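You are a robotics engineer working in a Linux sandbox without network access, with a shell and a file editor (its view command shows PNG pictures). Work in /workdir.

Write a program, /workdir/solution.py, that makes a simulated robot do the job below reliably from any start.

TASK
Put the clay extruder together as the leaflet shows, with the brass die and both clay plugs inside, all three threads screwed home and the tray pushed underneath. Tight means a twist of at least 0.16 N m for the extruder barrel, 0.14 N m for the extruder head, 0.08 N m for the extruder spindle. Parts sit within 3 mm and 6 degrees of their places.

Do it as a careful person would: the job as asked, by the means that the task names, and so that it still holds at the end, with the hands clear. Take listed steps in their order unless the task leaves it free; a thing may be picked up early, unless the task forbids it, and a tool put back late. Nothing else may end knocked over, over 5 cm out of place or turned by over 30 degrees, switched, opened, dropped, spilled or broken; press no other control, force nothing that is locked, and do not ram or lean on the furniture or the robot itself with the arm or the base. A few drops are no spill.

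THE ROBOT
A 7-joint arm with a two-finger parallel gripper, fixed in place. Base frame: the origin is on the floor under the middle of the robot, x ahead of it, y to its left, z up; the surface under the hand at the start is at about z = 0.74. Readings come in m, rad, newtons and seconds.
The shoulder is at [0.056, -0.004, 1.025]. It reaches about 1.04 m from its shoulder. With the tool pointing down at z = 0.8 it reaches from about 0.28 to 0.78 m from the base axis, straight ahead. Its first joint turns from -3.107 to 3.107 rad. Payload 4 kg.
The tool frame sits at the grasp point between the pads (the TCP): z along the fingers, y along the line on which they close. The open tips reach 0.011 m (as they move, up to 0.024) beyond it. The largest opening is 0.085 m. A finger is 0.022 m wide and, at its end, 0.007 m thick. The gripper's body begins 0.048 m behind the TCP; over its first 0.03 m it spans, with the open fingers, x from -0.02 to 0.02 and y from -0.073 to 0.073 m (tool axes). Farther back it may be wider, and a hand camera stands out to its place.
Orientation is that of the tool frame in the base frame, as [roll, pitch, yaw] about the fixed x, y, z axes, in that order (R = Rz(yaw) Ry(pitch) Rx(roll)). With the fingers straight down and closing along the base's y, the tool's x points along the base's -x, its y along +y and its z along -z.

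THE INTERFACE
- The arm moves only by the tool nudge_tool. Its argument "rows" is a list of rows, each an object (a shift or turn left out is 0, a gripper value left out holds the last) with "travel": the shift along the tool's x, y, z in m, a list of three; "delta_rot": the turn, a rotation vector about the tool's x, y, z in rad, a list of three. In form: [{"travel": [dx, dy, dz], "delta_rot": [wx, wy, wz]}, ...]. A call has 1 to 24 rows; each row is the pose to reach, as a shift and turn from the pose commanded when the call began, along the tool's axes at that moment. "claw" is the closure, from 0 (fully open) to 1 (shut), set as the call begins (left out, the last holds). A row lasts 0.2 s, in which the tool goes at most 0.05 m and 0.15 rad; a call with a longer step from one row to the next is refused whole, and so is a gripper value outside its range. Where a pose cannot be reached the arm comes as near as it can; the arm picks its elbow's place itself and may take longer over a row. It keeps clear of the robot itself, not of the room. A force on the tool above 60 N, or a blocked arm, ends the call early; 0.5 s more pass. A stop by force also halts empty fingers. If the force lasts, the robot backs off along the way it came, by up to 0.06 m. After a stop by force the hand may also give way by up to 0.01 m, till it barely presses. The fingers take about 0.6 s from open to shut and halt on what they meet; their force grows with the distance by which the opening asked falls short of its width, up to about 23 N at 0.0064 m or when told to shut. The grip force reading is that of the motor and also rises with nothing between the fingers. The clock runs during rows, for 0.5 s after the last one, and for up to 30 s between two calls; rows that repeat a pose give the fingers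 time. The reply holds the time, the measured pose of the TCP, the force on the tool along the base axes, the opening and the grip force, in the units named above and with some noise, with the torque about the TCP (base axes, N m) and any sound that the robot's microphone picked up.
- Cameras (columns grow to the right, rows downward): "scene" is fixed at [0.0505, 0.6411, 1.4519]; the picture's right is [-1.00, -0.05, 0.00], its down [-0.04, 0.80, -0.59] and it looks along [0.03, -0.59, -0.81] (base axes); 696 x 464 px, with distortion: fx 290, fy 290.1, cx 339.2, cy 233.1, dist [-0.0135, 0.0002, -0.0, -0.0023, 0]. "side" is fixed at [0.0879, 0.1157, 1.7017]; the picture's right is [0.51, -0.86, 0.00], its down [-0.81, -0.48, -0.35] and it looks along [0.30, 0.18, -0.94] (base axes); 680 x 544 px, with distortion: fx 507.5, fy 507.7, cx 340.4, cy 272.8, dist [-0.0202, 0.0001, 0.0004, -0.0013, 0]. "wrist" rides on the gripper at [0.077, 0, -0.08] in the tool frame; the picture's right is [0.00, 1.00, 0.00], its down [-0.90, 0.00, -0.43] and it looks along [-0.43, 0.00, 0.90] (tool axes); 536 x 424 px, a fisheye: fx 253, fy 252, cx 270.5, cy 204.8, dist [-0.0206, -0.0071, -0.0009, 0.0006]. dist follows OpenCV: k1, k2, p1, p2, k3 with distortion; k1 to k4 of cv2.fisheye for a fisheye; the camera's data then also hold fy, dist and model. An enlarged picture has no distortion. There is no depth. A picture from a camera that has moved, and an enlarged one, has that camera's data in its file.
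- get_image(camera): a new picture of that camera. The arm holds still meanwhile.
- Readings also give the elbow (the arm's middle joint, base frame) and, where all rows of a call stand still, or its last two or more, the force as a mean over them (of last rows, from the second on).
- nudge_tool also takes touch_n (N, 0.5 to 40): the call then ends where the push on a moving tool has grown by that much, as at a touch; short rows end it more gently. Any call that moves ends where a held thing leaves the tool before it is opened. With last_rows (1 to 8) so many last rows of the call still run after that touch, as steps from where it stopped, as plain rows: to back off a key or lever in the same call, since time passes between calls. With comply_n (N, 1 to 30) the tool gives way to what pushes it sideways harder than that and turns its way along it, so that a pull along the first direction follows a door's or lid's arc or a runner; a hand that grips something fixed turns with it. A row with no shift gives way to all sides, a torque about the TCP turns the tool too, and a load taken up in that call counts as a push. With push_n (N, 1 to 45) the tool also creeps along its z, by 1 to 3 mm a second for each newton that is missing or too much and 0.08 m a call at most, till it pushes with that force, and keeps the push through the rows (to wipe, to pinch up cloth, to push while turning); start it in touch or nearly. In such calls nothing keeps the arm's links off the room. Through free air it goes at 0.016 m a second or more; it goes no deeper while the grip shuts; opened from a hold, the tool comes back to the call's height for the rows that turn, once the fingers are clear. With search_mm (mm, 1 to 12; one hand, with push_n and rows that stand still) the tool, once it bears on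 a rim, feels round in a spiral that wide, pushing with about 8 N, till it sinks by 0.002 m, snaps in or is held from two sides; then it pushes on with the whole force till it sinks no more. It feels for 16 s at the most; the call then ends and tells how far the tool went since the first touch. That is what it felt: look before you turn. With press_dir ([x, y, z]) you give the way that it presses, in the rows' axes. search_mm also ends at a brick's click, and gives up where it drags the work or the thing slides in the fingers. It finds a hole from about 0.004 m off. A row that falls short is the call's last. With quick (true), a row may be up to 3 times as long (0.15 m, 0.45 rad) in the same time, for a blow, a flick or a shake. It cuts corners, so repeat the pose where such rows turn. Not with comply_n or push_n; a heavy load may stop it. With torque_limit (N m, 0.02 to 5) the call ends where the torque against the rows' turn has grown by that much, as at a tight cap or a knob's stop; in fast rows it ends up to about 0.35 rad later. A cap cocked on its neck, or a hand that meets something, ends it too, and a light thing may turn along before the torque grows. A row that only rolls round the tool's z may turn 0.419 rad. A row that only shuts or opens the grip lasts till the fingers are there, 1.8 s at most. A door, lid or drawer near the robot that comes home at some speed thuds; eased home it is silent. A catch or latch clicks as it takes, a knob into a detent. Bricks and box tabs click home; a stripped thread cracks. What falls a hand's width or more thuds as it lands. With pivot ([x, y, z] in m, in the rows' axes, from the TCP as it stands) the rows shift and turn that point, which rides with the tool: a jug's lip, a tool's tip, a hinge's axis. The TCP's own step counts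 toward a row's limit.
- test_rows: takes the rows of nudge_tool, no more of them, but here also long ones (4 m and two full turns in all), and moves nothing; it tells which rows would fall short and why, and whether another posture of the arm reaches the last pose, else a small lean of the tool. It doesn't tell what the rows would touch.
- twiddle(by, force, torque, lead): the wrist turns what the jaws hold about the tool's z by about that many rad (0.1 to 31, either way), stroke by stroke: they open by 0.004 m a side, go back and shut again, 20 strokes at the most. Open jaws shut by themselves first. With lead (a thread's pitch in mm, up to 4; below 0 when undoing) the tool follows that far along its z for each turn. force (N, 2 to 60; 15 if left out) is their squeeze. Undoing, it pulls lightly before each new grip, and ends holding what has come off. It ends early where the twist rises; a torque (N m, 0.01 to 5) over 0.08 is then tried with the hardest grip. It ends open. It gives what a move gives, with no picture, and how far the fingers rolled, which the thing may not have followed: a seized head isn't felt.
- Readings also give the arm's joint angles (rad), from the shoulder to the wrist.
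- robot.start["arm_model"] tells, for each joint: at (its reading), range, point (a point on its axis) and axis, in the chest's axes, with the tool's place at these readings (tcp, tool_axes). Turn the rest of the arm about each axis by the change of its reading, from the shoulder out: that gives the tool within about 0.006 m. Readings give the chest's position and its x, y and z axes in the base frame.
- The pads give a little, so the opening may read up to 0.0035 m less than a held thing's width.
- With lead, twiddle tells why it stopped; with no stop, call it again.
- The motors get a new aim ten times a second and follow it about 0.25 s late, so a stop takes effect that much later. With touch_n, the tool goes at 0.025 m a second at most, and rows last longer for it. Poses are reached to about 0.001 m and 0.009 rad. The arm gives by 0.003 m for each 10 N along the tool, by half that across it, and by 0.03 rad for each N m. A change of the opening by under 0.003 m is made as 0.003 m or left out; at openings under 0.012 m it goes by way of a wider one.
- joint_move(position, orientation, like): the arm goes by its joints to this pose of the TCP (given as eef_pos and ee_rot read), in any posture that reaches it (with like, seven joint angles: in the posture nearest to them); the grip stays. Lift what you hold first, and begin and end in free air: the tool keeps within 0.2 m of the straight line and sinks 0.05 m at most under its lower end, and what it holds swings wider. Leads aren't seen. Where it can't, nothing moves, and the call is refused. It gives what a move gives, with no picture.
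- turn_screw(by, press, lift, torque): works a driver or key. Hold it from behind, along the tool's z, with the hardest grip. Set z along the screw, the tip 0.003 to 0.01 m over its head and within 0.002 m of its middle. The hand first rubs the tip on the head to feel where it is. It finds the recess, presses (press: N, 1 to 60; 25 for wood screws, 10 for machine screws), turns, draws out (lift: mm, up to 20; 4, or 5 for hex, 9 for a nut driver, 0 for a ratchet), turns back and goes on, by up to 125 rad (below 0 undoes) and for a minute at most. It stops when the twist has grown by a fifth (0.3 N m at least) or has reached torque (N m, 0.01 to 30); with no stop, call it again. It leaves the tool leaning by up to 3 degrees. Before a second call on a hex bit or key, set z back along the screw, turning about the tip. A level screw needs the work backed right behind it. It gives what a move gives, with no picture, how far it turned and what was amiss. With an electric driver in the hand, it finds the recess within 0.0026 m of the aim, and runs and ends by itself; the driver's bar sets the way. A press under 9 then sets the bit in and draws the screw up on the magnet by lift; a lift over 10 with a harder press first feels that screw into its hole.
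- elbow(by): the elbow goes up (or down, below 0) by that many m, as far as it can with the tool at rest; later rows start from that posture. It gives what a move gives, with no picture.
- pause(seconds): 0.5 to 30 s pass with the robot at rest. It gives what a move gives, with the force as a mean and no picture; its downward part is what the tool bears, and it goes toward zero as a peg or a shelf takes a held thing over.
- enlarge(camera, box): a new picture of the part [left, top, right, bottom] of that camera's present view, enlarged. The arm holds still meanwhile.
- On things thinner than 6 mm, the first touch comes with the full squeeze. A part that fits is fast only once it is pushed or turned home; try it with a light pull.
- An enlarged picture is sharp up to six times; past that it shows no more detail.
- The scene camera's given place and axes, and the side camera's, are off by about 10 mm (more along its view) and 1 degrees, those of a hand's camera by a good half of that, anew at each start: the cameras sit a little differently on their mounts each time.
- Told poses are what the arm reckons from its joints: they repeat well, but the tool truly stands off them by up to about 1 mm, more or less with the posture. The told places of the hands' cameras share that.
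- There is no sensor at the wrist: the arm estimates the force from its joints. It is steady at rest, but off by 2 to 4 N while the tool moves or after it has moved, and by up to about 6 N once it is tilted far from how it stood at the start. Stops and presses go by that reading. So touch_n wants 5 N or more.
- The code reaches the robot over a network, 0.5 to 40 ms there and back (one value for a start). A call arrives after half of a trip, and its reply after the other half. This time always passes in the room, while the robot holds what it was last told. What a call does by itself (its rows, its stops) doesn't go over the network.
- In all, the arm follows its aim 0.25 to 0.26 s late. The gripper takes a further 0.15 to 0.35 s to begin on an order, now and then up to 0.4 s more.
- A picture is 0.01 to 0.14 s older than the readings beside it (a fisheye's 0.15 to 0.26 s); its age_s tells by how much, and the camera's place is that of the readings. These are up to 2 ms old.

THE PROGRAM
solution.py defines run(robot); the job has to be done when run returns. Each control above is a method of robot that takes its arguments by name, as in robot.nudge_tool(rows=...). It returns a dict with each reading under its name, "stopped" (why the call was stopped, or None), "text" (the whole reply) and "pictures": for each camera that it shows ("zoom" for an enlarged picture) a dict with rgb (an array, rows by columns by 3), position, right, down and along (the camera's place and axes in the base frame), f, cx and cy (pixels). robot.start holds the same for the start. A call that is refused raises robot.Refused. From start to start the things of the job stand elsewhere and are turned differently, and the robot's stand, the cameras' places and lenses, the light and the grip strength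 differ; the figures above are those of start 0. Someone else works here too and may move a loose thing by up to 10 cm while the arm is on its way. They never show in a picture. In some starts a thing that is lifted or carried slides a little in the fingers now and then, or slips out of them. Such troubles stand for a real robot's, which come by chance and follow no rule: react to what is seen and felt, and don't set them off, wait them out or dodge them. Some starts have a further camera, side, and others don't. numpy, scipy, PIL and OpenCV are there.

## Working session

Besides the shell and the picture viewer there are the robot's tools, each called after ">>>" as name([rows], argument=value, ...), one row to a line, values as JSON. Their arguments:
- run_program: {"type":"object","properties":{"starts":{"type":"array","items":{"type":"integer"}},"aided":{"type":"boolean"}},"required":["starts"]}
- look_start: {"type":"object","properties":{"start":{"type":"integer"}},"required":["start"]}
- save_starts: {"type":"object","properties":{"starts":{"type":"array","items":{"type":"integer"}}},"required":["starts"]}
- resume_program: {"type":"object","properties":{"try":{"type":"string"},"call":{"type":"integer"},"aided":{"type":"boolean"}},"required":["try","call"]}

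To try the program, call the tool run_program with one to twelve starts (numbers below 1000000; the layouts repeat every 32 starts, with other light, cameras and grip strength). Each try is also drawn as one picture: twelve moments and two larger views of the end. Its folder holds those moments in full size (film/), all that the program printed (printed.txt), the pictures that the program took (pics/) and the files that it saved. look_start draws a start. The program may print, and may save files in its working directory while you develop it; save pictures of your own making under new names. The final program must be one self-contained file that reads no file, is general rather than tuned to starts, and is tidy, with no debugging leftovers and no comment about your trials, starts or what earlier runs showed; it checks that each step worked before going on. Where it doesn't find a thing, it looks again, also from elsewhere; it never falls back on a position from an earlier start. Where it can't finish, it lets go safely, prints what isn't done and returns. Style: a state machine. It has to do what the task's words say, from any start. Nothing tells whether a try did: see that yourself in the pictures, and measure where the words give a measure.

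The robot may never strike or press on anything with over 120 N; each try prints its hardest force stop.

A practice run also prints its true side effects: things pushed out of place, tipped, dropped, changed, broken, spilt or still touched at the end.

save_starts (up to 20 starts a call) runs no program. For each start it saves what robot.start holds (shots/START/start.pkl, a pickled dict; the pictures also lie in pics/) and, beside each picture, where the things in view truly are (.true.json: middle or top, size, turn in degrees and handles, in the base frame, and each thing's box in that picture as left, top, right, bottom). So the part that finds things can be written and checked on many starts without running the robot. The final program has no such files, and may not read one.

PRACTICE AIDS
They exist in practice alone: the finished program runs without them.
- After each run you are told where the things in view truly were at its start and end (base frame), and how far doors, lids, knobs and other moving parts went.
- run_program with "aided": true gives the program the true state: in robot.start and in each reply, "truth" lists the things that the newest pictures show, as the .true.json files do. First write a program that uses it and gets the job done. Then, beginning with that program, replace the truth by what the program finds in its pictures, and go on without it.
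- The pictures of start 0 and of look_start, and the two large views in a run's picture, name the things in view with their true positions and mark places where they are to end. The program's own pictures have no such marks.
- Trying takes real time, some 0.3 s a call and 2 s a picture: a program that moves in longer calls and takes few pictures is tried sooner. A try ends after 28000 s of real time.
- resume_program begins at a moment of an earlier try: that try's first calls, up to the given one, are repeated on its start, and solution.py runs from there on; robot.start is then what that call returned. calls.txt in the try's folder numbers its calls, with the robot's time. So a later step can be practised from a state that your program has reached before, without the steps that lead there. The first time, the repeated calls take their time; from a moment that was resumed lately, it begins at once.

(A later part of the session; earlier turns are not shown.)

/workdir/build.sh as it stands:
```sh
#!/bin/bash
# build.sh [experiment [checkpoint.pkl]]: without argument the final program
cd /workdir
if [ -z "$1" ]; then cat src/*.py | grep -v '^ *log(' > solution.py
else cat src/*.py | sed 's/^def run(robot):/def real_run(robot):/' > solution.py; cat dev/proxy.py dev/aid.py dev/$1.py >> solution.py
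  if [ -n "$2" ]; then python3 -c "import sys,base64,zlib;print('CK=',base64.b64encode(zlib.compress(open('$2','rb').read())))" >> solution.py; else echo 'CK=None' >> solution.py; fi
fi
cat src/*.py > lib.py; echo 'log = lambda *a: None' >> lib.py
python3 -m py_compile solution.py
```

```bash
cd /workdir && cat src/50_plan.py src/55_survey.py
```

```text
# ---------------------------------------------------------------- planning

@dataclass
class Grip:
    hold: Pose          # the part in the tool's frame
    width: float
    cost: float = 0.0

    opening = property(lambda self: self.width + (16 if self.width > 5 * MM else 10) * MM)
    lean = property(lambda self: angle_between(self.hold.z, -UP))


def pinch_grip(point, width, inset, lean, spin=0.0, offset=0.0):
    """The grip round a point of the part, with the camera toward the bearing spin."""
    tool = Pose.of(point, -UP, heading(spin)) @ pitched(lean)
    tool = backed(tool, fingertip(width) - inset).shifted(offset * np.sign(np.sin(2 * lean)) * tool.x)
    return Grip(tool.inverse(), width)


def grips(kind):
    """Round parts are held across their axis; the tray by an end wall, from either side."""
    found = []
    for rank, pinch in enumerate(kind.pinches):
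        for lean, spin in product(pinch.leans, (0, np.pi) if kind.shape is TRAY else (0,)):
            point = np.array([0, -53.7 * (kind.shape is TRAY), pinch.height])
            grip = pinch_grip(point * MM, pinch.width * MM, pinch.inset * MM, lean * DEG, spin,
                              pinch.offset * MM)
            grip.cost = 0.3 * rank + 0.012 * abs(abs(lean) - abs(pinch.leans[0])) + 0.05 * (lean < 0)
            found.append(grip)
    return found


class Planner:
    LEAST_GAP = 2.5 * MM
    LEAST_SLACK = 0.06
    MOST_ROLL = 3.0
    BACK = 0.07
    LIFT = 0.04
    VERGE = 0.055       # the strip along the table's edge that a load is kept off
    STEP = np.array([0.035, 0.035, 0.06, 0.05, 0.1, 0.08, 0.15])

    def __init__(self, kinematics, scene):
        self.kinematics = kinematics
        self.scene = scene

    def ease(self, room, stations):
        """How well the arm can take these (tool pose, opening) pairs: 0 for not at all, up to 2."""
        slack = min(self.kinematics.slack(self.kinematics.solve(tool)) for tool, _ in stations)
        if slack < self.LEAST_SLACK:
            return 0.0
        gap = np.inf
        for tool, opening in stations:
            gap = min(gap, room.gap(tool, opening))
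            if gap < self.LEAST_GAP:
                return 0.0
        return 1.2 * np.tanh(gap / (10 * MM)) + 0.8 * np.tanh(slack / 0.4)

    def grasp_ease(self, room, tool, grip):
        """The ease of taking a part at this tool pose, or of leaving it there."""
        return self.ease(room, [(tool, grip.opening), (tool, grip.width),
                                (backed(tool, 0.025), grip.opening),
                                (backed(tool, self.BACK), grip.opening),
                                (tool.shifted(self.LIFT * UP), grip.width)])

    def best_tool(self, room, poses, grip, roll=0.0):
        """(ease, tool pose) for the easiest of a part's poses, best with the last joint near roll."""
        rated = []
        for pose in poses:
            tool = pose @ grip.hold.inverse()
            ease = self.grasp_ease(room, tool, grip) * (1 - 0.8 * tool.y[2] ** 2)
            if ease:
                ease /= 1 + 0.03 * abs(self.kinematics.solve(tool)[6] - roll)
            rated.append((ease, tool))
        return max(rated, key=lambda entry: entry[0])

    def picks(self, thing):
        """The (ease, grip, tool pose) with which the thing can be taken, the best first."""
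        room, poses = self.scene.room(thing), thing.alike()
        rated = [(grip, *self.best_tool(room, poses, grip)) for grip in grips(thing.kind)]
        return sorted([(ease, grip, tool) for grip, ease, tool in rated if ease],
                      key=lambda pick: pick[1].cost - pick[0])

    def direct_pick(self, thing, goals):
        """The best (grip, tool pose) that serves to take the thing and bring it to a goal, or None."""
        room, rated = self.scene.room(thing), []
        for ease, grip, tool in self.picks(thing):
            least = min(ease, self.best_tool(room, goals, grip)[0])
            if least:
                rated.append((least + 0.2 * ease - grip.cost, grip, tool))
        return max(rated, key=lambda entry: entry[0])[1:] if rated else None

    def free_spots(self, thing):
        """Level places with room round them and within easy reach, the best first."""
        scene, base, radius = self.scene, self.kinematics.base, thing.shape.size / 2
        spots = Chart.GRID[::7, ::7].reshape(-1, 3)
        out = np.linalg.norm((spots - base)[:, :2], axis=1)
        spots = spots[(out > 0.38) & (out < 0.66) & (depth_inside(scene.table, spots) > radius + 0.02)]
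        ring = np.array([(radius + 8 * MM) * heading(angle) for angle in np.arange(0, 6.2, 0.39)])
        spots = spots[np.ptp(scene.floor(spots[:, None] + ring), axis=1) == 0]
        others = scene.room(thing).points[::7, :2]
        gaps = np.array([np.linalg.norm(others - spot[:2], axis=1).min() - radius for spot in spots])
        cost = (np.linalg.norm((spots - thing.centre)[:, :2], axis=1) - 4 * np.minimum(gaps, 0.07)
                + np.abs(np.linalg.norm((spots - base)[:, :2], axis=1) - 0.53))
        return [spots[k] for k in np.argsort(cost) if gaps[k] > 0.015][:30:3]

    def berth(self, thing, grip, tilts):
        """A tool pose at which the thing, held in the grip, can be set down, or None."""
        room, spots = self.scene.room(thing), self.free_spots(thing)
        for tilt, spot in product(tilts, spots):
            outward, poses = bearing(spot - self.kinematics.base), []
            for way in either_way(80, 110, 140) if tilt else (0,):
                pose = spun(outward + way * DEG) @ pitched(tilt * DEG)
                pose = pose.shifted(spot - pose.outer(thing.shape.middle))
                poses += all_round(self.scene.resting(thing.shape, pose).shifted(1 * MM * UP))
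            ease, tool = self.best_tool(room, poses, grip)
            if ease > 0.5:
                return tool
        return None

    def roundabout_pick(self, thing):
        """A (grip, tool pose) to lay the thing down more handily, or at least in the open; or None."""
        picks = self.picks(thing)
        for tilt, (_, grip, tool) in product((*thing.kind.set_downs, thing.tilt / DEG), picks):
            if self.berth(thing, grip, [tilt]):
                return grip, tool
        return None

    def stand_shift(self):
        """A clear slide that brings the stand in reach of the upright hand, if it needs and has one."""
        scene, kinematics = self.scene, self.kinematics
        outward = bearing(scene.stand.p - kinematics.base)

        def reaches(shift):
            tool = Pose.of(scene.stand.p + shift + 0.27 * UP, -UP, heading(outward))
            return kinematics.slack(kinematics.solve(tool)) > 2 * self.LEAST_SLACK

        if reaches(0):
            return None
        others = scene.stand.inner(np.vstack([thing.points for thing in scene.loose]
                                             + [board.outer(BOARD.points) for board in scene.boards]))[:, :2]

        def gap(shift):
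            return (np.abs(others - (shift @ scene.stand.R)[:2]) - STAND.high[:2]).max(1).min()

        shifts = []
        for way in range(-60, 61, 10):
            shift = np.zeros(3)
            while not reaches(shift + 8 * MM * heading(outward)) and np.linalg.norm(shift) < 0.15:
                further = shift - 3 * MM * heading(outward + way * DEG)
                if gap(further) < min(5 * MM, gap(np.zeros(3)) - 0.5 * MM):
                    break
                shift = further
            shifts.append(shift)
        best = min(shifts, key=lambda shift: shift @ heading(outward) + 0.3 * np.linalg.norm(shift))
        return best if np.linalg.norm(best) > 5 * MM else None

    def raised(self, pose, height, roll):
        """Joint angles for the pose lifted to a height and drawn in or out; the last one is near roll."""
        inward = -heading(bearing(pose.p - self.kinematics.base))
        for pull in (0, 0.03, -0.03, 0.06, -0.06, 0.1, -0.1, 0.16):
            joints = self.kinematics.solve(pose.at_height(max(height, pose.p[2])).shifted(pull * inward))
            if joints is not None:
                joints[0] = min(joints[0], self.kinematics.most_swivel(joints) - 0.04)
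                joints[6] = np.clip(roll + wrap(joints[6] - roll), -self.MOST_ROLL, self.MOST_ROLL)
            if self.kinematics.slack(joints) > 0.02:
                return joints
        return None

    def climb(self, pose, height, roll):
        """Joint angles for the stages of a straight way up from the pose."""
        stages = [*np.arange(pose.p[2], height - 0.015, 0.04), height]
        return [self.raised(pose, z, roll) for z in stages]

    def detours(self, start, goal, load):
        """Poses over the table by way of which a load may stay low; None stands for the direct way."""
        back = (start.p - goal.p) * [1, 1, 0]
        if load is None or np.linalg.norm(back) < 0.16:
            return [None]
        vias = [goal.shifted(distance * heading(bearing(back) + angle * DEG))
                for angle in (0, *either_way(25, 50)) for distance in (0.11, 0.15)]
        aside = [via for via in vias[2:] if depth_inside(self.scene.table, via.outer(load)) > 0.035]
        return vias[:2] + [None] + aside

    def paths(self, start, joints, goal, load):
        """Ways from start to goal as lists of tool poses, the lowest first."""
        first, last = (self.kinematics.solve(pose) for pose in (start, goal))
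        first = joints.copy() if first is None else first
        first[6] = joints[6] + wrap(first[6] - joints[6])
        heights = (0, *np.arange(min(start.p[2], goal.p[2]) + 0.02, 1.2, 0.025))
        for height, via in product(heights, self.detours(start, goal, load)):
            stops = [first, *self.climb(start, height, first[6])]
            if via:
                stops += self.climb(via.at_height(max(height, start.p[2])), goal.p[2], last[6])
            stops += [*self.climb(goal, height, last[6])[::-1], last]
            if all(stop is not None for stop in stops):
                path = np.vstack([np.linspace(a, b, int(np.abs((b - a) / self.STEP).max()) + 2)[1:]
                                  for a, b in zip(stops, stops[1:])])
                yield [self.kinematics.chain(point)[0] for point in path[:-1]] + [goal]

    def inboard(self, poses, load):
        """The way, shifted so that the load soon comes well over the table; None if that is out of reach."""
        points = np.array([pose.outer(load) for pose in poses])
        depth, *beside = (depth_inside(self.scene.table, points + step) for step in np.eye(4, 3, -1) * MM)
        inward = unit(np.column_stack(beside) - depth[:, None])
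        covered = np.r_[0, np.cumsum(np.linalg.norm(np.diff(points, axis=0), axis=1))]
        wanted = np.minimum(depth[0] + 0.7 * covered, depth[-1] + 0.7 * (covered[-1] - covered))
        shifts = np.maximum(np.minimum(wanted, self.VERGE) - depth, 0)
        poses = [pose.shifted(shift * way) for pose, shift, way in zip(poses, shifts, inward)]
        slacks = (self.kinematics.slack(self.kinematics.solve(poses[k])) for k in np.flatnonzero(shifts))
        return poses if all(slack > 0 for slack in slacks) else None

    def route(self, start, joints, goal, clearance, load=None):
        """The lowest way that keeps clear; only near its ends may it be as tight as they are.

        Load is the middle of what the hand holds, in the tool's frame.
        """
        ends = [(start.p, clearance(start)), (goal.p, clearance(goal))]
        if self.kinematics.slack(self.kinematics.solve(goal)) < 0 or ends[1][1] < 1 * MM:
            raise Setback("a pose is out of reach")

        def needed(pose):
            return min(gap - 2 * MM + 0.2 * max(np.linalg.norm(pose.p - point) - 0.03, 0)
                       for point, gap in ends)

        careful = [] if load is None else [(18 * MM, True), (9 * MM, True)]
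        for margin, over_table in careful + [(18 * MM, False), (9 * MM, False), (2 * MM, False)]:
            for poses in self.paths(start, joints, goal, load):
                poses = self.inboard(poses, load) if over_table else poses
                if poses and all(clearance(pose) >= min(margin, needed(pose)) for pose in poses):
                    return poses
        raise Setback("no clear way for the arm")


# ---------------------------------------------------------------- moving and looking

class Worker:
    """Moves the hand clear of what is known, and looks at things."""
    MOST_AZIMUTH = 80 * DEG     # of a wide view, so that the elbow stays off the mast
    CLOSE_LOOKS = list(product((0, 45, -45, 90, -90), ((0, 25), (25, 0), (45, 15)), (0.3, 0.37)))
    STAND_LOOKS = list(product((0, 45, -45), ((0, 15), (0, 0), (25, 0), (12, -8), (40, 5)),
                               (0.3, 0.36, 0.42)))

    def __init__(self, robot):
        self.arm = Arm(robot)
        self.camera = Camera(self.arm)
        self.scene = Scene()
        self.planner = Planner(self.arm.kinematics, self.scene)
        self.base = self.arm.kinematics.base
        self.held = None
        self.grip = None

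    def hold(self, thing, grip=None):
        """Notes what the hand holds, and how; None for nothing."""
        self.held, self.grip = thing, grip or self.grip
        self.camera.load = [(thing.shape, self.grip.hold)] if thing else []

    def held_pose(self):
        return self.arm.pose @ self.grip.hold

    def clearance(self, room, tool):
        gap = room.gap(tool, self.arm.width)
        return min(gap, room.load_gap(self.held.shape, tool @ self.grip.hold)) if self.held else gap

    def perch(self):
        """A pose high over everything on the table, near the hand's present bearing."""
        outward = heading(min(bearing(self.arm.pose.p - self.base), self.MOST_AZIMUTH))
        return Pose.of(self.base + 0.42 * outward + (TABLE_Z + 0.35) * UP, -UP, outward)

    def reset_posture(self):
        """Lifts the hand straight up and sets the joints in order there."""
        arm, perch = self.arm, self.perch()
        arm.move(arm.pose.at_height(max(arm.pose.p[2], perch.p[2])))
        arm.move_joints(perch)

    def travel(self, goal):
        if self.arm.is_mirrored():
            self.reset_posture()
        room = self.scene.room(self.held)
        load = self.grip.hold.outer(self.held.shape.middle) if self.held else None
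        route = self.planner.route(self.arm.pose, self.arm.joints, goal,
                                   lambda tool: self.clearance(room, tool), load)
        stopped = self.arm.sweep(route, step=0.025 if self.held else 0.04)
        if stopped:
            raise Setback(f"the arm was stopped on its way: {stopped}")
        self.arm.elbow_up()

    def viewpoint(self, point, distance, side, lean, slant):
        """The tool pose that shows the point from a distance; angles in degrees.

        Side turns the camera from the far side of the hand, lean tips the hand outward and
        slant is the angle between the tool's z and the line of sight.
        """
        outward = bearing(point - self.base)
        upright = Pose.of(point, -UP, heading(outward + side * DEG))
        R = turn(lean * DEG * heading(outward - np.pi / 2)) @ upright.R
        ahead = self.camera.mount.p + distance * np.array([-np.sin(slant * DEG), 0, np.cos(slant * DEG)])
        return Pose(point - R @ ahead, R)

    def take_viewpoint(self, point, choices, hiders=(), size=0.04, floor=0.0):
        """Goes to the first handy one of the (side, (lean, slant), distance) choices.

        A region of that size is to be in view, and hand and load are to stay over the floor.
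        """
        room = self.scene.room(self.held)
        probes = point + 0.015 * UP + np.array([size / 2 * heading(k * np.pi / 4) for k in range(8)])

        def merit(tool):
            ease = self.planner.ease(room, [(tool, self.arm.width)])
            if not ease or tool.p[2] - 0.025 < floor:
                return 0.0
            if self.held:
                load = (tool @ self.grip.hold).outer(self.held.shape.points)
                if load[:, 2].min() < floor or self.clearance(room, tool) < 0.02:
                    return 0.0
            share = Outlook(self.camera, tool).shows(probes, hiders).mean()
            return min(ease, 1.4) / (3 - 2 * share)

        tools = [self.viewpoint(point, distance, side, *angles) for side, angles, distance in choices]
        best = max(tools, key=merit)
        if not merit(best):
            raise Setback("there is no place to look from")
        self.travel(best)

    def chart(self, azimuth, distance=0.57, angles=(12, 12)):
        point = self.base + distance * heading(min(azimuth, self.MOST_AZIMUTH)) + TABLE_Z * UP
        self.take_viewpoint(point, [(0, angles, 0.48), (0, (angles[0] + 8, angles[1] + 8), 0.46)])
        return Chart(self.camera.wide())

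    def find_stand(self):
        """Looks round for the stand. The first time, it serves to measure the camera's mount."""
        known = self.scene.stand
        first = bearing((known or self.arm.pose).p - self.base)
        for swivel in (0, -35, 35, -70, 70):
            found = patches(self.chart(first + swivel * DEG).masks["teal"], 6 * MM, 0.008)
            log('teal', [(len(p), p.mean(0)) for p in found])
            for patch in found:
                spot = np.r_[cv2.minAreaRect(np.float32(patch[:, :2]))[0], TABLE_Z]
                if np.linalg.norm((spot - self.base)[:2]) > 0.85:
                    continue
                rough = fit_stand(self.camera.close_up(spot, 0.28), Pose(spot))
                log('rough', round(rough.support, 2), round(rough.merit), rough.pose.p)
                if rough.support < 0.25:
                    continue
                if known is None:
                    self.scene.stand = self.measure_stand(levelled(rough.pose).p + 0.03 * UP)
                    return
                if self.refind_stand(Pose(spot, known.R), 0.05, 44) and self.refind_stand(self.scene.stand):
                    return
        raise Setback("the stand is not to be seen")

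    def measure_stand(self, spot):
        views = []
        with self.scene.including(Thing(KINDS["stand"], levelled(Pose(spot)))):
            for side, near in ((100, 0.21), (35, 0.26), (-35, 0.21), (-100, 0.26)):
                self.take_viewpoint(spot, product([side], [(0, 22), (10, 22), (20, 22), (30, 22)],
                                                  [near, near + 0.07]))
                views.append(self.camera.close_up(spot, 0.21))
        return calibrate(self.camera, views, spot)

    def refind_stand(self, guess, reach=8 * MM, turns=0):
        """Tells whether the stand is seen within that reach, and so many degrees, of a guess."""
        scene, point = self.scene, guess.p + 0.03 * UP
        stack = [(kind.shape, guess.shifted(height * MM * UP)) for kind, height in scene.stack]
        crown = max(thing.points[:, 2].max() for thing in scene.fixed())
        self.take_viewpoint(point, self.STAND_LOOKS, stack, 0.15, crown + 0.015)
        view = self.camera.close_up(point, 0.2 + 2 * reach)
        guesses = [guess @ spun(angle * DEG) for angle in range(-turns, turns + 1, 4)]
        fit = fit_shape(STAND, view, guesses, grid(reach), spread([4, 4, 1], [0.3, 0.3, 3]), stack)
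        log('refind stand', round(fit.support, 2), round(fit.merit), (fit.pose.p - guess.p) * 1000)
        found = fit.support > 0.45 and np.linalg.norm(fit.pose.p - guess.p) < reach
        if found:
            scene.stand = levelled(fit.pose)
        return found

    def confirm_stand(self):
        """Makes sure that the stand is where it was last seen, or finds it anew."""
        if not (self.scene.stand and self.refind_stand(self.scene.stand)):
            self.find_stand()

    def identify(self, sighting, variant):
        """Looks closely at a patch of colour. Returns the thing that it is, or None."""
        scene, eye = self.scene, sighting.chart.eye
        point = sighting.spot + unit(eye - sighting.spot) * (0.03 if sighting.colour == "grey" else 0.01)
        beside = scene.near(point)
        self.take_viewpoint(point, self.CLOSE_LOOKS[6 * (variant % 3):], beside)
        view = self.camera.close_up(point, 0.16)
        kinds = [kind for kind in KINDS.values() if sighting.colour in kind.colours]
        fits = [(find_pose(scene, kind, view, eye, sighting.spot, beside), kind) for kind in kinds]
        fit, kind = max(fits, key=lambda entry: entry[0].merit)
        log('identify', sighting.colour, sighting.spot[:2], [(k.name, round(f.support, 2), round(f.merit)) for f, k in fits], 'T', round(angle_between(fit.pose.z, UP) / DEG), fit.pose.outer(kind.shape.middle))
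        thing = Thing(kind, fit.pose)
        buried = STAND.holds(scene.stand.inner(thing.points)).mean() > 0.1
        return thing if fit.support > 0.38 and fit.merit > kind.least_merit and not buried else None

    def survey(self, wanted, variant):
        """Charts the table and finds the loose things; wanted holds the names of those still needed."""
        scene = self.scene
        self.arm.set_opening(Arm.OPENING)
        self.confirm_stand()
        offset = scene.stand.p - self.base
        azimuth = bearing(offset) + (0, 9, -9)[variant % 3] * DEG
        beyond = np.linalg.norm(offset[:2]) + 0.1
        charts = [self.chart(azimuth - 30 * DEG), self.chart(azimuth),
                  self.chart(azimuth, beyond, (32, 14)), self.chart(azimuth + 30 * DEG)]
        scene.table = find_table(charts)
        scene.boards = find_boards(charts, scene.table)
        clutter = [find_leaflet(charts[2], scene.table), find_cloth(charts, scene.table)]
        scene.clutter = np.vstack(clutter)
        scene.loose = scene.all("holder")
        for chart in charts:
            chart.claim(scene.stand.outer(NECK.edges[:, :3]), ["grey"])
            for points in filter(len, clutter + [thing.points for thing in scene.fixed()[1:]]):
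                chart.claim(points)
        area = cv2.dilate(Chart.area(scene.table), disc(9 * MM)) > 0
        area &= np.linalg.norm((Chart.GRID - self.base)[..., :2], axis=2) < 0.92
        log('survey', 'boards', [(b.p, round(bearing(b.x) / DEG)) for b in scene.boards], 'clutter', [len(c) for c in clutter])

        for colour in ("blue", "red", "yellow", "green", "grey"):
            for _ in range(16):
                missing = [name for name in wanted if len(scene.all(name)) < wanted.count(name)]
                if colour == "grey" and not any(colour in KINDS[name].colours for name in missing):
                    break
                sighting = next_sighting(charts, colour, area)
                if sighting is None:
                    break
                thing = self.identify(sighting, variant)
                sighting.chart.claim(sighting.spot + grid(0.02), [colour])
                if thing is None or any(np.linalg.norm(other.centre - thing.centre) < 0.02
                                        for other in scene.all(thing.name)):
                    sighting.chart.claim(sighting.patch, [colour])
                    continue
                self.enter(thing)
                for chart in charts:
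                    chart.claim(thing.points, [colour, "grey"])

    def enter(self, thing):
        """Notes a thing; an upright spindle stands in its holder."""
        self.scene.loose.append(thing)
        if thing.shape is SPINDLE and thing.tilt < 10 * DEG:
            self.scene.loose = [other for other in self.scene.loose if other.shape is not HOLDER]
            self.scene.loose.append(Thing(KINDS["holder"], thing.pose))
```

```bash
cd /workdir && cat src/60_work.py src/40_scene.py; cat dev/slip.py dev/full.py
```

```text
# ---------------------------------------------------------------- handling

class Handler(Worker):
    """Picks things up, keeps track of how they lie in the hand, and sets them down."""
    TOUCH = 7.0

    def __init__(self, robot):
        super().__init__(robot)
        self.taken_at = None

    def creep(self, goal, step=2 * MM):
        """Moves slowly toward the goal. Tells whether something was touched on the way."""
        stopped = self.arm.move(goal, step=step, touch_n=self.TOUCH)
        if self.held and not self.is_holding():
            raise Setback(f"the {self.held.name} slipped out of the fingers")
        return bool(stopped)

    def is_holding(self):
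        spare = 6 * MM if self.held.shape is SPINDLE else 2.5 * MM
        return max(self.grip.width - 4 * MM, 0.6 * MM) < self.arm.width < self.grip.width + spare

    def grasp(self, thing, grip, tool):
        """Goes to the thing, sees where exactly it lies, and shuts the fingers on it."""
        arm = self.arm
        if thing.shape is not SPINDLE:
            thing.pose = tool @ grip.hold
        arm.set_opening(grip.opening)
        self.travel(backed(tool, self.planner.BACK))
        view = self.camera.close_up(thing.centre, 1.2 * thing.shape.size + 0.02)
        fit = fit_shape(thing.shape, view, [thing.pose], grid(8 * MM), spread([4, 4, 1], [3, 3, 4]),
                        self.scene.near(thing.centre, thing))
        log('take', thing.name, 'lean', round(grip.lean / DEG), round(fit.support, 2), (fit.pose.outer(thing.shape.middle) - thing.centre) * 1000, 'tilt', round(thing.tilt / DEG, 1), round(angle_between(fit.pose.z, UP) / DEG, 1))
        if fit.support < 0.28:
            raise Setback(f"the {thing.name} is no longer where it was")
        tool = fit.pose @ thing.pose.inverse() @ tool
        thing.pose = fit.pose
        arm.move(backed(tool, 0.04))
        if self.creep(tool, 5 * MM) and np.linalg.norm(arm.pose.p - tool.p) > 2.5 * MM:
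            raise Setback(f"the fingers met something on their way to the {thing.name}")
        arm.set_opening(0)
        self.taken_at, hold = arm.pose, arm.pose.inverse() @ thing.pose
        self.hold(thing, Grip(hold.shifted([0, grip.hold.p[1] - hold.p[1], 0]), grip.width))
        if not self.is_holding():
            self.hold(None)
            raise Setback(f"the fingers did not close on the {thing.name} as they should")

    def take(self, thing, grip, tool):
        self.grasp(thing, grip, tool)
        if self.arm.move(self.arm.pose.shifted(self.planner.LIFT * UP), step=0.012):
            raise Setback(f"lifting the {thing.name} was stopped: {self.arm.stopped}")
        self.measure_hold()

    def measure_hold(self):
        """Sees how the held thing lies; it may have slid or turned between the pads."""
        shape, tool, guess = self.held.shape, self.arm.pose, self.held_pose()
        if not self.is_holding():
            raise Setback(f"the {self.held.name} slipped out of the fingers")
        view = self.camera.close_up(guess.outer(shape.middle), 1.2 * shape.size + 0.01)
        view.load = []
        spins = [guess @ spun(angle * DEG) for angle in (range(-30, 30, 5) if shape is SPINDLE else [0])]
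        fit = fit_shape(shape, view, spins, grid(2 * MM, tool.x, tool.z),
                        spread([2, 1, 1], [1.5, 2, 1.5], tool.R))
        pads = tool.p + (fingertip(self.grip.width) - 8 * MM) * tool.z
        turned = [nudged(fit.pose, np.r_[np.zeros(3), tool.y * angle * DEG], pads)
                  for angle in range(-28, 29, 4)]
        slid = fit_shape(shape, view, turned, grid(9 * MM, tool.x, tool.z),
                         spread([4, 1, 4], [1.5, 5, 1.5], tool.R), tries=6)
        log('hold', self.held.name, round(fit.support, 2), round(fit.merit), round(slid.support, 2), round(slid.merit), *(np.round(np.r_[tool.R.T @ (f.pose.outer(shape.middle) - guess.outer(shape.middle)) * 1000, tool.R.T @ np.cross(guess.z, f.pose.z) / DEG], 1) for f in (fit, slid)))
        if slid.merit > fit.merit + 8:
            fit = slid
        if fit.support < 0.25:
            raise Setback(f"the {self.held.name} cannot be made out in the hand")
        self.hold(self.held, Grip(tool.inverse() @ fit.pose, self.grip.width))
        self.held.pose = fit.pose

    def let_go(self):
        """Opens the hand and draws it back."""
        if self.held:
            self.held.pose = self.held_pose()
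            self.hold(None)
        self.arm.set_opening(max(self.grip.opening, self.arm.width + 6 * MM))
        self.draw_back()

    def draw_back(self):
        kinematics = self.arm.kinematics
        inward = -heading(bearing(self.arm.pose.p - self.base))
        self.arm.move(backed(self.arm.pose, 0.025), step=0.015)
        for pull in (0, 0.02):
            goal = backed(self.arm.aim, 0.035).shifted(pull * inward)
            if kinematics.slack(kinematics.solve(goal)) > 0:
                self.arm.move(goal)
                return

    def set_down(self):
        """Lays the held thing in a free place, or else back where it was taken."""
        tilts = *self.held.kind.set_downs, angle_between((self.taken_at @ self.grip.hold).z, UP) / DEG
        tool = self.planner.berth(self.held, self.grip, tilts) or self.taken_at
        self.travel(tool.shifted(0.025 * UP))
        self.creep(tool.shifted(-2 * MM * UP), 3 * MM)
        self.let_go()

    def sighting_pose(self, tool, top):
        """A pose near that of the tool from which the hand and its load leave the top in view."""
        room, points = self.scene.room(self.held), top.points[::len(top.points) // 150]
        points = points[points[:, 2] > top.points[:, 2].max() - 0.065]

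        def merit(pose):
            if not self.planner.ease(room, [(pose, self.arm.width)]) or self.clearance(room, pose) < 8 * MM:
                return -1.0
            share = Outlook(self.camera, pose).shows(points).mean()
            return min(share, 0.45) - np.linalg.norm(pose.p - tool.p)

        steps = np.arange(-4, 5) * 0.045
        log('share', Outlook(self.camera, tool).shows(points).mean())
        if merit(tool) > 0.3:
            return tool
        return max((tool.shifted(shift) for shift in product(steps, steps, [0.0])), key=merit)

    def sight(self, view, top, *beside):
        """The stand's pose as it appears from here, by one part of the stack; None if that is not seen."""
        hiders = [(thing.shape, thing.pose) for thing in [*self.scene.fixed(), *beside]
                  if thing.kind is not top.kind]
        spins = range(0, top.kind.period, 5) or [0]
        fit = fit_shape(top.shape, view, [top.pose @ spun(angle * DEG) for angle in spins], grid(5 * MM),
                        spread([3, 3, 0.7], [0.3, 0.3, 2]), hiders)
        crown = top.shape.height * UP
        shift = fit.pose.outer(crown) - top.pose.outer(crown)
        log('sight', top.name, round(fit.support, 2), round(fit.merit), np.round(shift * 1000, 1))
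        if fit.support < 0.33 or np.linalg.norm(shift) > 8 * MM:
            return None
        if top.shape is STAND:
            return levelled(fit.pose).shifted(shift[2] * UP)
        return self.scene.stand.shifted(shift)

    def slide_stand(self, shift):
        """Draws the stand over the table by its neck, or by the barrel once that is on."""
        arm, scene, planner = self.arm, self.scene, self.planner
        height, inset, leans = (95, 12, (45, 60, 75)) if len(scene.stack) > 1 else (62, 3, (0, 12, 24, 36))
        room, rated = scene.room(), []
        for lean, spin in product(either_way(*leans), range(0, 360, 15)):
            grip = pinch_grip(height * MM * UP, 44 * MM, inset * MM, lean * DEG, spin * DEG, lean / 12 * MM)
            tool = scene.stand @ grip.hold.inverse()
            reach = planner.ease(room, [(tool, grip.opening), (backed(tool, 0.05), grip.opening)])
            slack = arm.kinematics.slack(arm.kinematics.solve(tool.shifted(shift)))
            rated.append((reach * (slack > 0.1), tool, grip))
        ease, tool, grip = max(rated, key=lambda entry: entry[0])
        if not ease:
            raise Setback("the hand cannot get at the stand")
        self.hold(None, grip)
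        arm.set_opening(grip.opening)
        self.travel(backed(tool, 0.05))
        if self.creep(tool, 5 * MM):
            raise Setback("the fingers met something on their way to the stand")
        arm.set_opening(0)
        if abs(arm.width - grip.width) < 3 * MM:
            start = arm.pose
            arm.move(start.shifted(shift), step=4 * MM)
            scene.stand = scene.stand.shifted((arm.pose.p - start.p) * [1, 1, 0])
        self.let_go()
        self.confirm_stand()


# ---------------------------------------------------------------- what is on the table

@dataclass(frozen=True)
class Pinch:
    """A way to hold a round part, in mm and degrees."""
    width: float
    height: float       # of the point on the part's axis that lies between the pads
    inset: float        # how far the fingertips pass that point
    leans: tuple        # of the tool from the part's axis; 0 is from the top
    offset: float = 0   # of the pads, away from the table, so that their corners clear it


@dataclass(frozen=True)
class Kind:
    name: str
    shape: Shape
    colours: tuple = ()
    rests: tuple = (0,)         # tilts in which it may be found
    period: int = 0             # the turn about its axis after which it looks the same; 0 if round
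    pinches: tuple = ()
    set_downs: tuple = (0,)     # tilts at which it may be let go on the table, the best first
    least_merit: float = 13     # of a fit that is believed


def either_way(*leans):
    return tuple(side * lean for lean in leans for side in (1, -1))


SLIGHT = (0, *either_way(8, 16), 26)
ANY_WAY = (0, 12, 24, 36, 90, 147, 163, 180)
KINDS = {kind.name: kind for kind in [
    Kind("stand", STAND),
    Kind("holder", HOLDER),
    Kind("tray", TRAY, ("yellow",), (0,), 180,
         (Pinch(2.6, 15, 4, (40, 34)), Pinch(2.6, 15, 4, (-40, -34))), (0,), 24),
    Kind("barrel", BARREL, ("grey",), (0, 84, 95, 106, 180), 0,
         (Pinch(44, 74, 12, SLIGHT), Pinch(44, 48, 13, either_way(45, 60, 75, 90)),
          Pinch(44, 48, 6, either_way(45, 60, 75, 90)), Pinch(44, 42, 13, either_way(110, 135)),
          Pinch(44, 42, 6, either_way(110, 135))), (0, 95), 20),
    Kind("head", HEAD, ("red",), ANY_WAY, 0,
         (Pinch(55, 11, 6, SLIGHT), Pinch(55, 13, 6, either_way(45, 60), 3),
          Pinch(24.8, 23, 5, SLIGHT), Pinch(55, 7, 8, either_way(90, 110, 135, 160))), (0, 25, 50, 90)),
    Kind("die", DIE, ("yellow",), ANY_WAY, 0,
         (Pinch(41, 12.5, 5.5, SLIGHT), Pinch(41, 12, 4, either_way(45, 60), 4),
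          Pinch(41, 9, 10, either_way(90, 110)), Pinch(41, 4.5, 3.5, either_way(135), 5),
          Pinch(41, 4.5, 4, either_way(150, 170), 3)), (0, 25, 50, 90)),
    Kind("other die", DIE, ("red", "blue"), (0, 12, 24, 36)),
    Kind("spindle", SPINDLE, ("grey",), (0, 62, 74, 87, 100, 180), 60,
         (Pinch(41, 61, 9, SLIGHT), Pinch(41, 61, 8, either_way(35, 50, 75)),
          Pinch(12, 25, 8, either_way(105, 120, 135, 150, 170))), (74, 55, 35, 90), 17),
    Kind("piston", PISTON, ("green",), (0, 12, 24, 36, 90, 107, 124, 180), 0,
         (Pinch(16, 20, 7, SLIGHT), Pinch(16, 21, 4, either_way(45), 3),
          Pinch(35, 5, 8, either_way(90, 110, 135, 160)), Pinch(35, 4, 4, either_way(100, 122, 147, 172))),
         (0, 25, 50, 90)),
    Kind("plug", PLUG, ("grey",), (0, 15, 30, 60, 75, 90), 0,
         (Pinch(34, 19, 6, SLIGHT), Pinch(34, 15, 7, either_way(45, 60, 90))), (0, 30, 90))]}


def all_round(pose):
    """The pose, turned about its own axis in steps."""
    level = np.cross(pose.z, UP)
    if np.linalg.norm(level) > 0.05:
        pose = Pose.of(pose.p, pose.z, level)
    return [pose @ spun(angle * DEG) for angle in range(0, 360, 15)]


@dataclass(eq=False)
class Thing:
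    kind: Kind
    pose: Pose

    shape = property(lambda self: self.kind.shape)
    name = property(lambda self: self.kind.name)
    centre = property(lambda self: self.pose.outer(self.shape.middle))
    points = property(lambda self: self.pose.outer(self.shape.skin))
    tilt = property(lambda self: angle_between(self.pose.z, UP))

    def alike(self):
        """The poses in which the thing would offer the same hold."""
        if self.kind.period and self.tilt < 25 * DEG:
            return [self.pose @ spun(angle * DEG) for angle in range(0, 360, self.kind.period)]
        if self.shape is PLUG:
            upended = self.pose.shifted(PLUG.height * self.pose.z) @ pitched(np.pi)
            return all_round(self.pose) + all_round(upended)
        return all_round(self.pose)


class Scene:
    def __init__(self):
        self.stand = None           # the stand's pose
        self.stack = []             # (kind, height) of the parts that are in place
        self.loose = []
        self.boards = []
        self.clutter = np.zeros((0, 3))
        self.table = None           # the outline of the table's top

    def on_stand(self, height, depth=0.0):
        return self.stand @ Pose(np.array([0, depth, height]) * MM)

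    def fixed(self):
        if self.stand is None:
            return []
        return [Thing(kind, self.on_stand(height)) for kind, height in [(KINDS["stand"], 0), *self.stack]]

    def top(self):
        """The highest part of the stack that shows from all sides."""
        return [thing for thing in self.fixed() if thing.shape in (STAND, BARREL, HEAD)][-1]

    def all(self, name):
        return [thing for thing in self.loose if thing.name == name]

    def forget(self, thing):
        self.loose = [other for other in self.loose if other is not thing]

    @contextmanager
    def including(self, thing):
        """Counts the thing as an obstacle for a while."""
        self.loose.append(thing)
        try:
            yield
        finally:
            self.forget(thing)

    def floor(self, points, margin=0.0):
        """The height of the table, the board or the stand's plate under each point."""
        height = np.full(np.shape(points)[:-1], TABLE_Z)
        slabs = [(board, BOARD, BOARD_TOP) for board in self.boards]
        for pose, shape, top in slabs + [(self.stand, STAND, PLATE_TOP)] * bool(self.stand):
            over = (np.abs(pose.inner(points)[..., :2]) < shape.high[:2] + margin).all(-1)
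            height = np.where(over, TABLE_Z + top, height)
        return height

    def ground(self, shape, pose):
        """The shape's points and the height of what is under each; a die may lie on the stand's roof."""
        points = pose.outer(shape.skin)
        if shape is DIE and not self.stack:
            if np.abs(self.stand.inner(pose.outer(shape.middle))[:2] - [0, 3 * MM]).max() < 44 * MM:
                radii = np.linalg.norm((points - self.stand.p)[:, :2], axis=1)
                return points, TABLE_Z + np.where(abs(radii - 18.5 * MM) < 2.5 * MM, STAND.height, BLOCK.high)
        return points, self.floor(points)

    def resting(self, shape, pose):
        """The pose, raised or lowered until the shape touches the ground."""
        points, ground = self.ground(shape, pose)
        return pose.shifted(UP * (ground - points[:, 2]).max())

    def tipped(self, shape, pose):
        """The pose, tipped a little so that the shape's middle sinks as low as the ground lets it."""
        (points, ground), centre = self.ground(shape, pose), pose.outer(shape.middle)
        x, y, _ = (points - centre).T
        _, *tilt = linprog([1, 0, 0], np.column_stack([-np.ones_like(x), -y, x]), points[:, 2] - ground,
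                           bounds=[(None, None), (-0.25, 0.25), (-0.25, 0.25)]).x
        return self.resting(shape, nudged(pose, np.r_[0, 0, 0, tilt, 0], centre))

    def near(self, point, *without):
        """(shape, pose) of the things that may hide what is at the point."""
        return [(thing.shape, thing.pose) for thing in self.fixed() + self.loose
                if thing not in without and thing.shape is not HOLDER
                and np.linalg.norm((thing.centre - point)[:2]) < 0.13]

    def room(self, *without):
        clouds = [thing.points for thing in self.fixed() + self.loose if thing not in without]
        return Room(self, np.vstack(clouds + [self.clutter]))


class Room:
    """Tells how near the hand and its load come to everything else."""
    FAR = 0.03
    SHARES = np.array(np.meshgrid(*[[0, 0.5, 1]] * 3)).reshape(3, -1).T

    def __init__(self, scene, points):
        self.scene = scene
        self.points = points

    def distance(self, frame, low, high):
        local = frame.inner(self.points)
        local = local[((local > low.min(0) - self.FAR) & (local < high.max(0) + self.FAR)).all(1)]
        outside = np.maximum(np.maximum(low[:, None] - local, local - high[:, None]), 0)
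        return np.sqrt((outside ** 2).sum(2).min(initial=self.FAR ** 2))

    def headroom(self, frame, low, high):
        """How high each box is over the table and the boards."""
        points = frame.outer(low[:, None] + self.SHARES * (high - low)[:, None])
        return (points[..., 2] - self.scene.floor(points, 4 * MM)).min(1)

    def gap(self, tool, opening):
        """The hand's clearance; the fingers may come nearer to the table than the rest."""
        low, high = hand_boxes(opening)
        headroom = self.headroom(tool, low, high)
        least = min(4 * (headroom[:6].min() - 1 * MM), headroom[6:].min() - 5 * MM)
        return least if least <= 0 else min(least, self.distance(tool, low, high))

    def load_gap(self, shape, pose):
        """The load's clearance, as of a box for the tray and a cylinder for the rest."""
        low, high = shape.low[None], shape.high[None]
        headroom = self.headroom(pose, low, high)[0]
        if shape is TRAY:
            return min(headroom, self.distance(pose, low, high))
        x, y, z = pose.inner(self.points).T
        outside = np.hypot(x, y) - shape.high[:2].max(), np.maximum(-z, z - shape.height)
        return min(headroom, self.FAR, np.hypot(*np.maximum(outside, 0)).min())
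def experiment(px):
    global log
    A=Assembly(px); plain=log
    def log(*a):
        plain(*a)
        if a and a[0]=='==':
            px.tag=a[1]+' '+a[2]
            if a[1] in('FETCH','INSERT','SCREW','REGRIP','PUSH_TRAY','RECOVER'): ckpt(px,A,a[1]+'_'+a[2])
            px.save()
    A.run()
_fs=fit_shape
def _overlay(shape,view,fit,beside):
    im=view.rgb[:,:,::-1].copy(); _,px,nm=view.edges(shape,fit.pose,beside)
    for p in px: cv2.circle(im,tuple(np.round(p).astype(int).tolist()),1,(255,0,255),-1)
    n=view.camera.arm.robot.n; _overlay.k[n]=_overlay.k.get(n,0)+1
    cv2.imwrite('fit_%04d_%d.jpg'%(n,_overlay.k[n]),im,[cv2.IMWRITE_JPEG_QUALITY,85])
_overlay.k={}
def fit_shape(shape,view,guesses,shifts,prior,beside=(),tries=4):
    f=_fs(shape,view,guesses,shifts,prior,beside,tries)
    if not view.camera.arm.robot.tag.startswith('SURVEY') and _overlay.k.get(view.camera.arm.robot.n,0)<3: _overlay(shape,view,f,beside)
    return f
_exp=experiment
def experiment(px):
    rng=np.random.default_rng(int(abs(px.start['eef_pos'][0]*1e4)+abs(px.start['eef_pos'][1]*1e5)))
    doomed=set(rng.choice(8,3,replace=False).tolist())
    log('DOOMED',sorted(doomed))
    _hover=Assembly.hover; _follow=Arm.follow; st={'on':False}
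    def hover(self,lift,top):
        k=8-len(self.steps)
        st['on']=k in doomed; doomed.discard(k); st['name']=self.step.name
        try: return _hover(self,lift,top)
        finally: st['on']=False
    def follow(self,poses,**o):
        if st['on'] and len(poses)>4:
            st['on']=False
            k=int(rng.integers(1,len(poses)-2))
            _follow(self,poses[:k])
            log('INJECT',st['name'],k,len(poses),np.round(self.pose.p*1000))
            _follow(self,poses[k:k+3],claw=float(np.clip(1-(self.width+0.01)/self.OPENING,0,1)))
            self.stopped='injected slip of '+st['name']
            return self.stopped
        return _follow(self,poses,**o)
    Assembly.hover=hover; Arm.follow=follow
    _exp(px)
def experiment(px):
    global log
    A=Assembly(px); plain=log
    def log(*a):
        plain(*a)
        if a and a[0]=='==':
            px.tag=a[1]+' '+a[2]
            if a[1] in('FETCH','INSERT','SCREW','REGRIP','PUSH_TRAY','RECOVER'): ckpt(px,A,a[1]+'_'+a[2])
            px.save()
    A.run()
_fs=fit_shape
def _overlay(shape,view,fit,beside):
    im=view.rgb[:,:,::-1].copy(); _,px,nm=view.edges(shape,fit.pose,beside)
    for p in px: cv2.circle(im,tuple(np.round(p).astype(int).tolist()),1,(255,0,255),-1)
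    n=view.camera.arm.robot.n; _overlay.k[n]=_overlay.k.get(n,0)+1
    cv2.imwrite('fit_%04d_%d.jpg'%(n,_overlay.k[n]),im,[cv2.IMWRITE_JPEG_QUALITY,85])
_overlay.k={}
def fit_shape(shape,view,guesses,shifts,prior,beside=(),tries=4):
    f=_fs(shape,view,guesses,shifts,prior,beside,tries)
    if not view.camera.arm.robot.tag.startswith('SURVEY') and _overlay.k.get(view.camera.arm.robot.n,0)<3: _overlay(shape,view,f,beside)
    return f
```

```bash
cd /workdir && ./build.sh full && cat dev/aid.py | head -30 && grep -c truth solution.py
```

```text
def from_truth(px, H):
    names = {'stand': 'stand', 'brass': 'die', 'barrel': 'barrel', 'plug': 'plug', 'piston': 'piston', 'extruder head': 'head', 'spindle': 'spindle', 'tray': 'tray', 'star die': 'other die', 'ribbon die': 'other die'}
    H.scene.things.clear(); H.scene.boards.clear()
    for k, l in px.truth.items():
        for t in l:
            c = np.array(t['centre']); R = turn(UP * t['yaw'] * DEG)
            if 'board' in k: H.scene.boards.append(Pose(c, R))
            for a, b in names.items():
                if a in k:
                    kind = KINDS[b]
                    H.scene.things.append(Thing(kind, Pose(c - R @ kind.shape.middle, R)))
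                    H.scene.things[-1].truth = t
    for t in H.scene.all('spindle'):
        H.scene.things.append(Thing(KINDS['holder'], t.pose))
import io, base64, zlib
class _P(pickle.Pickler):
    def persistent_id(s, o):
        if isinstance(o, Proxy): return ('robot',)
        if isinstance(o, Kind): return ('kind', o.name)
        if isinstance(o, type) and globals().get(o.__name__) is o and o.__module__ == __name__: return ('cls', o.__name__)
    def reducer_override(s, o):
        if isinstance(o, np.ndarray) and o.ndim == 3 and o.size > 100000: return np.zeros, (o.shape, o.dtype)
        return NotImplemented
def ckpt(px, obj, name):
    _P(open('ck_%d_%s.pkl' % (px.n, name), 'wb'), 2).dump(obj); log('CKPT', name, px.n)
def restore(px):
    class U(pickle.Unpickler):
        def persistent_load(s, p): return px if p[0] == 'robot' else KINDS[p[1]] if p[0] == 'kind' else globals()[p[1]]
    return U(io.BytesIO(zlib.decompress(base64.b64decode(CK)))).load()
11
```

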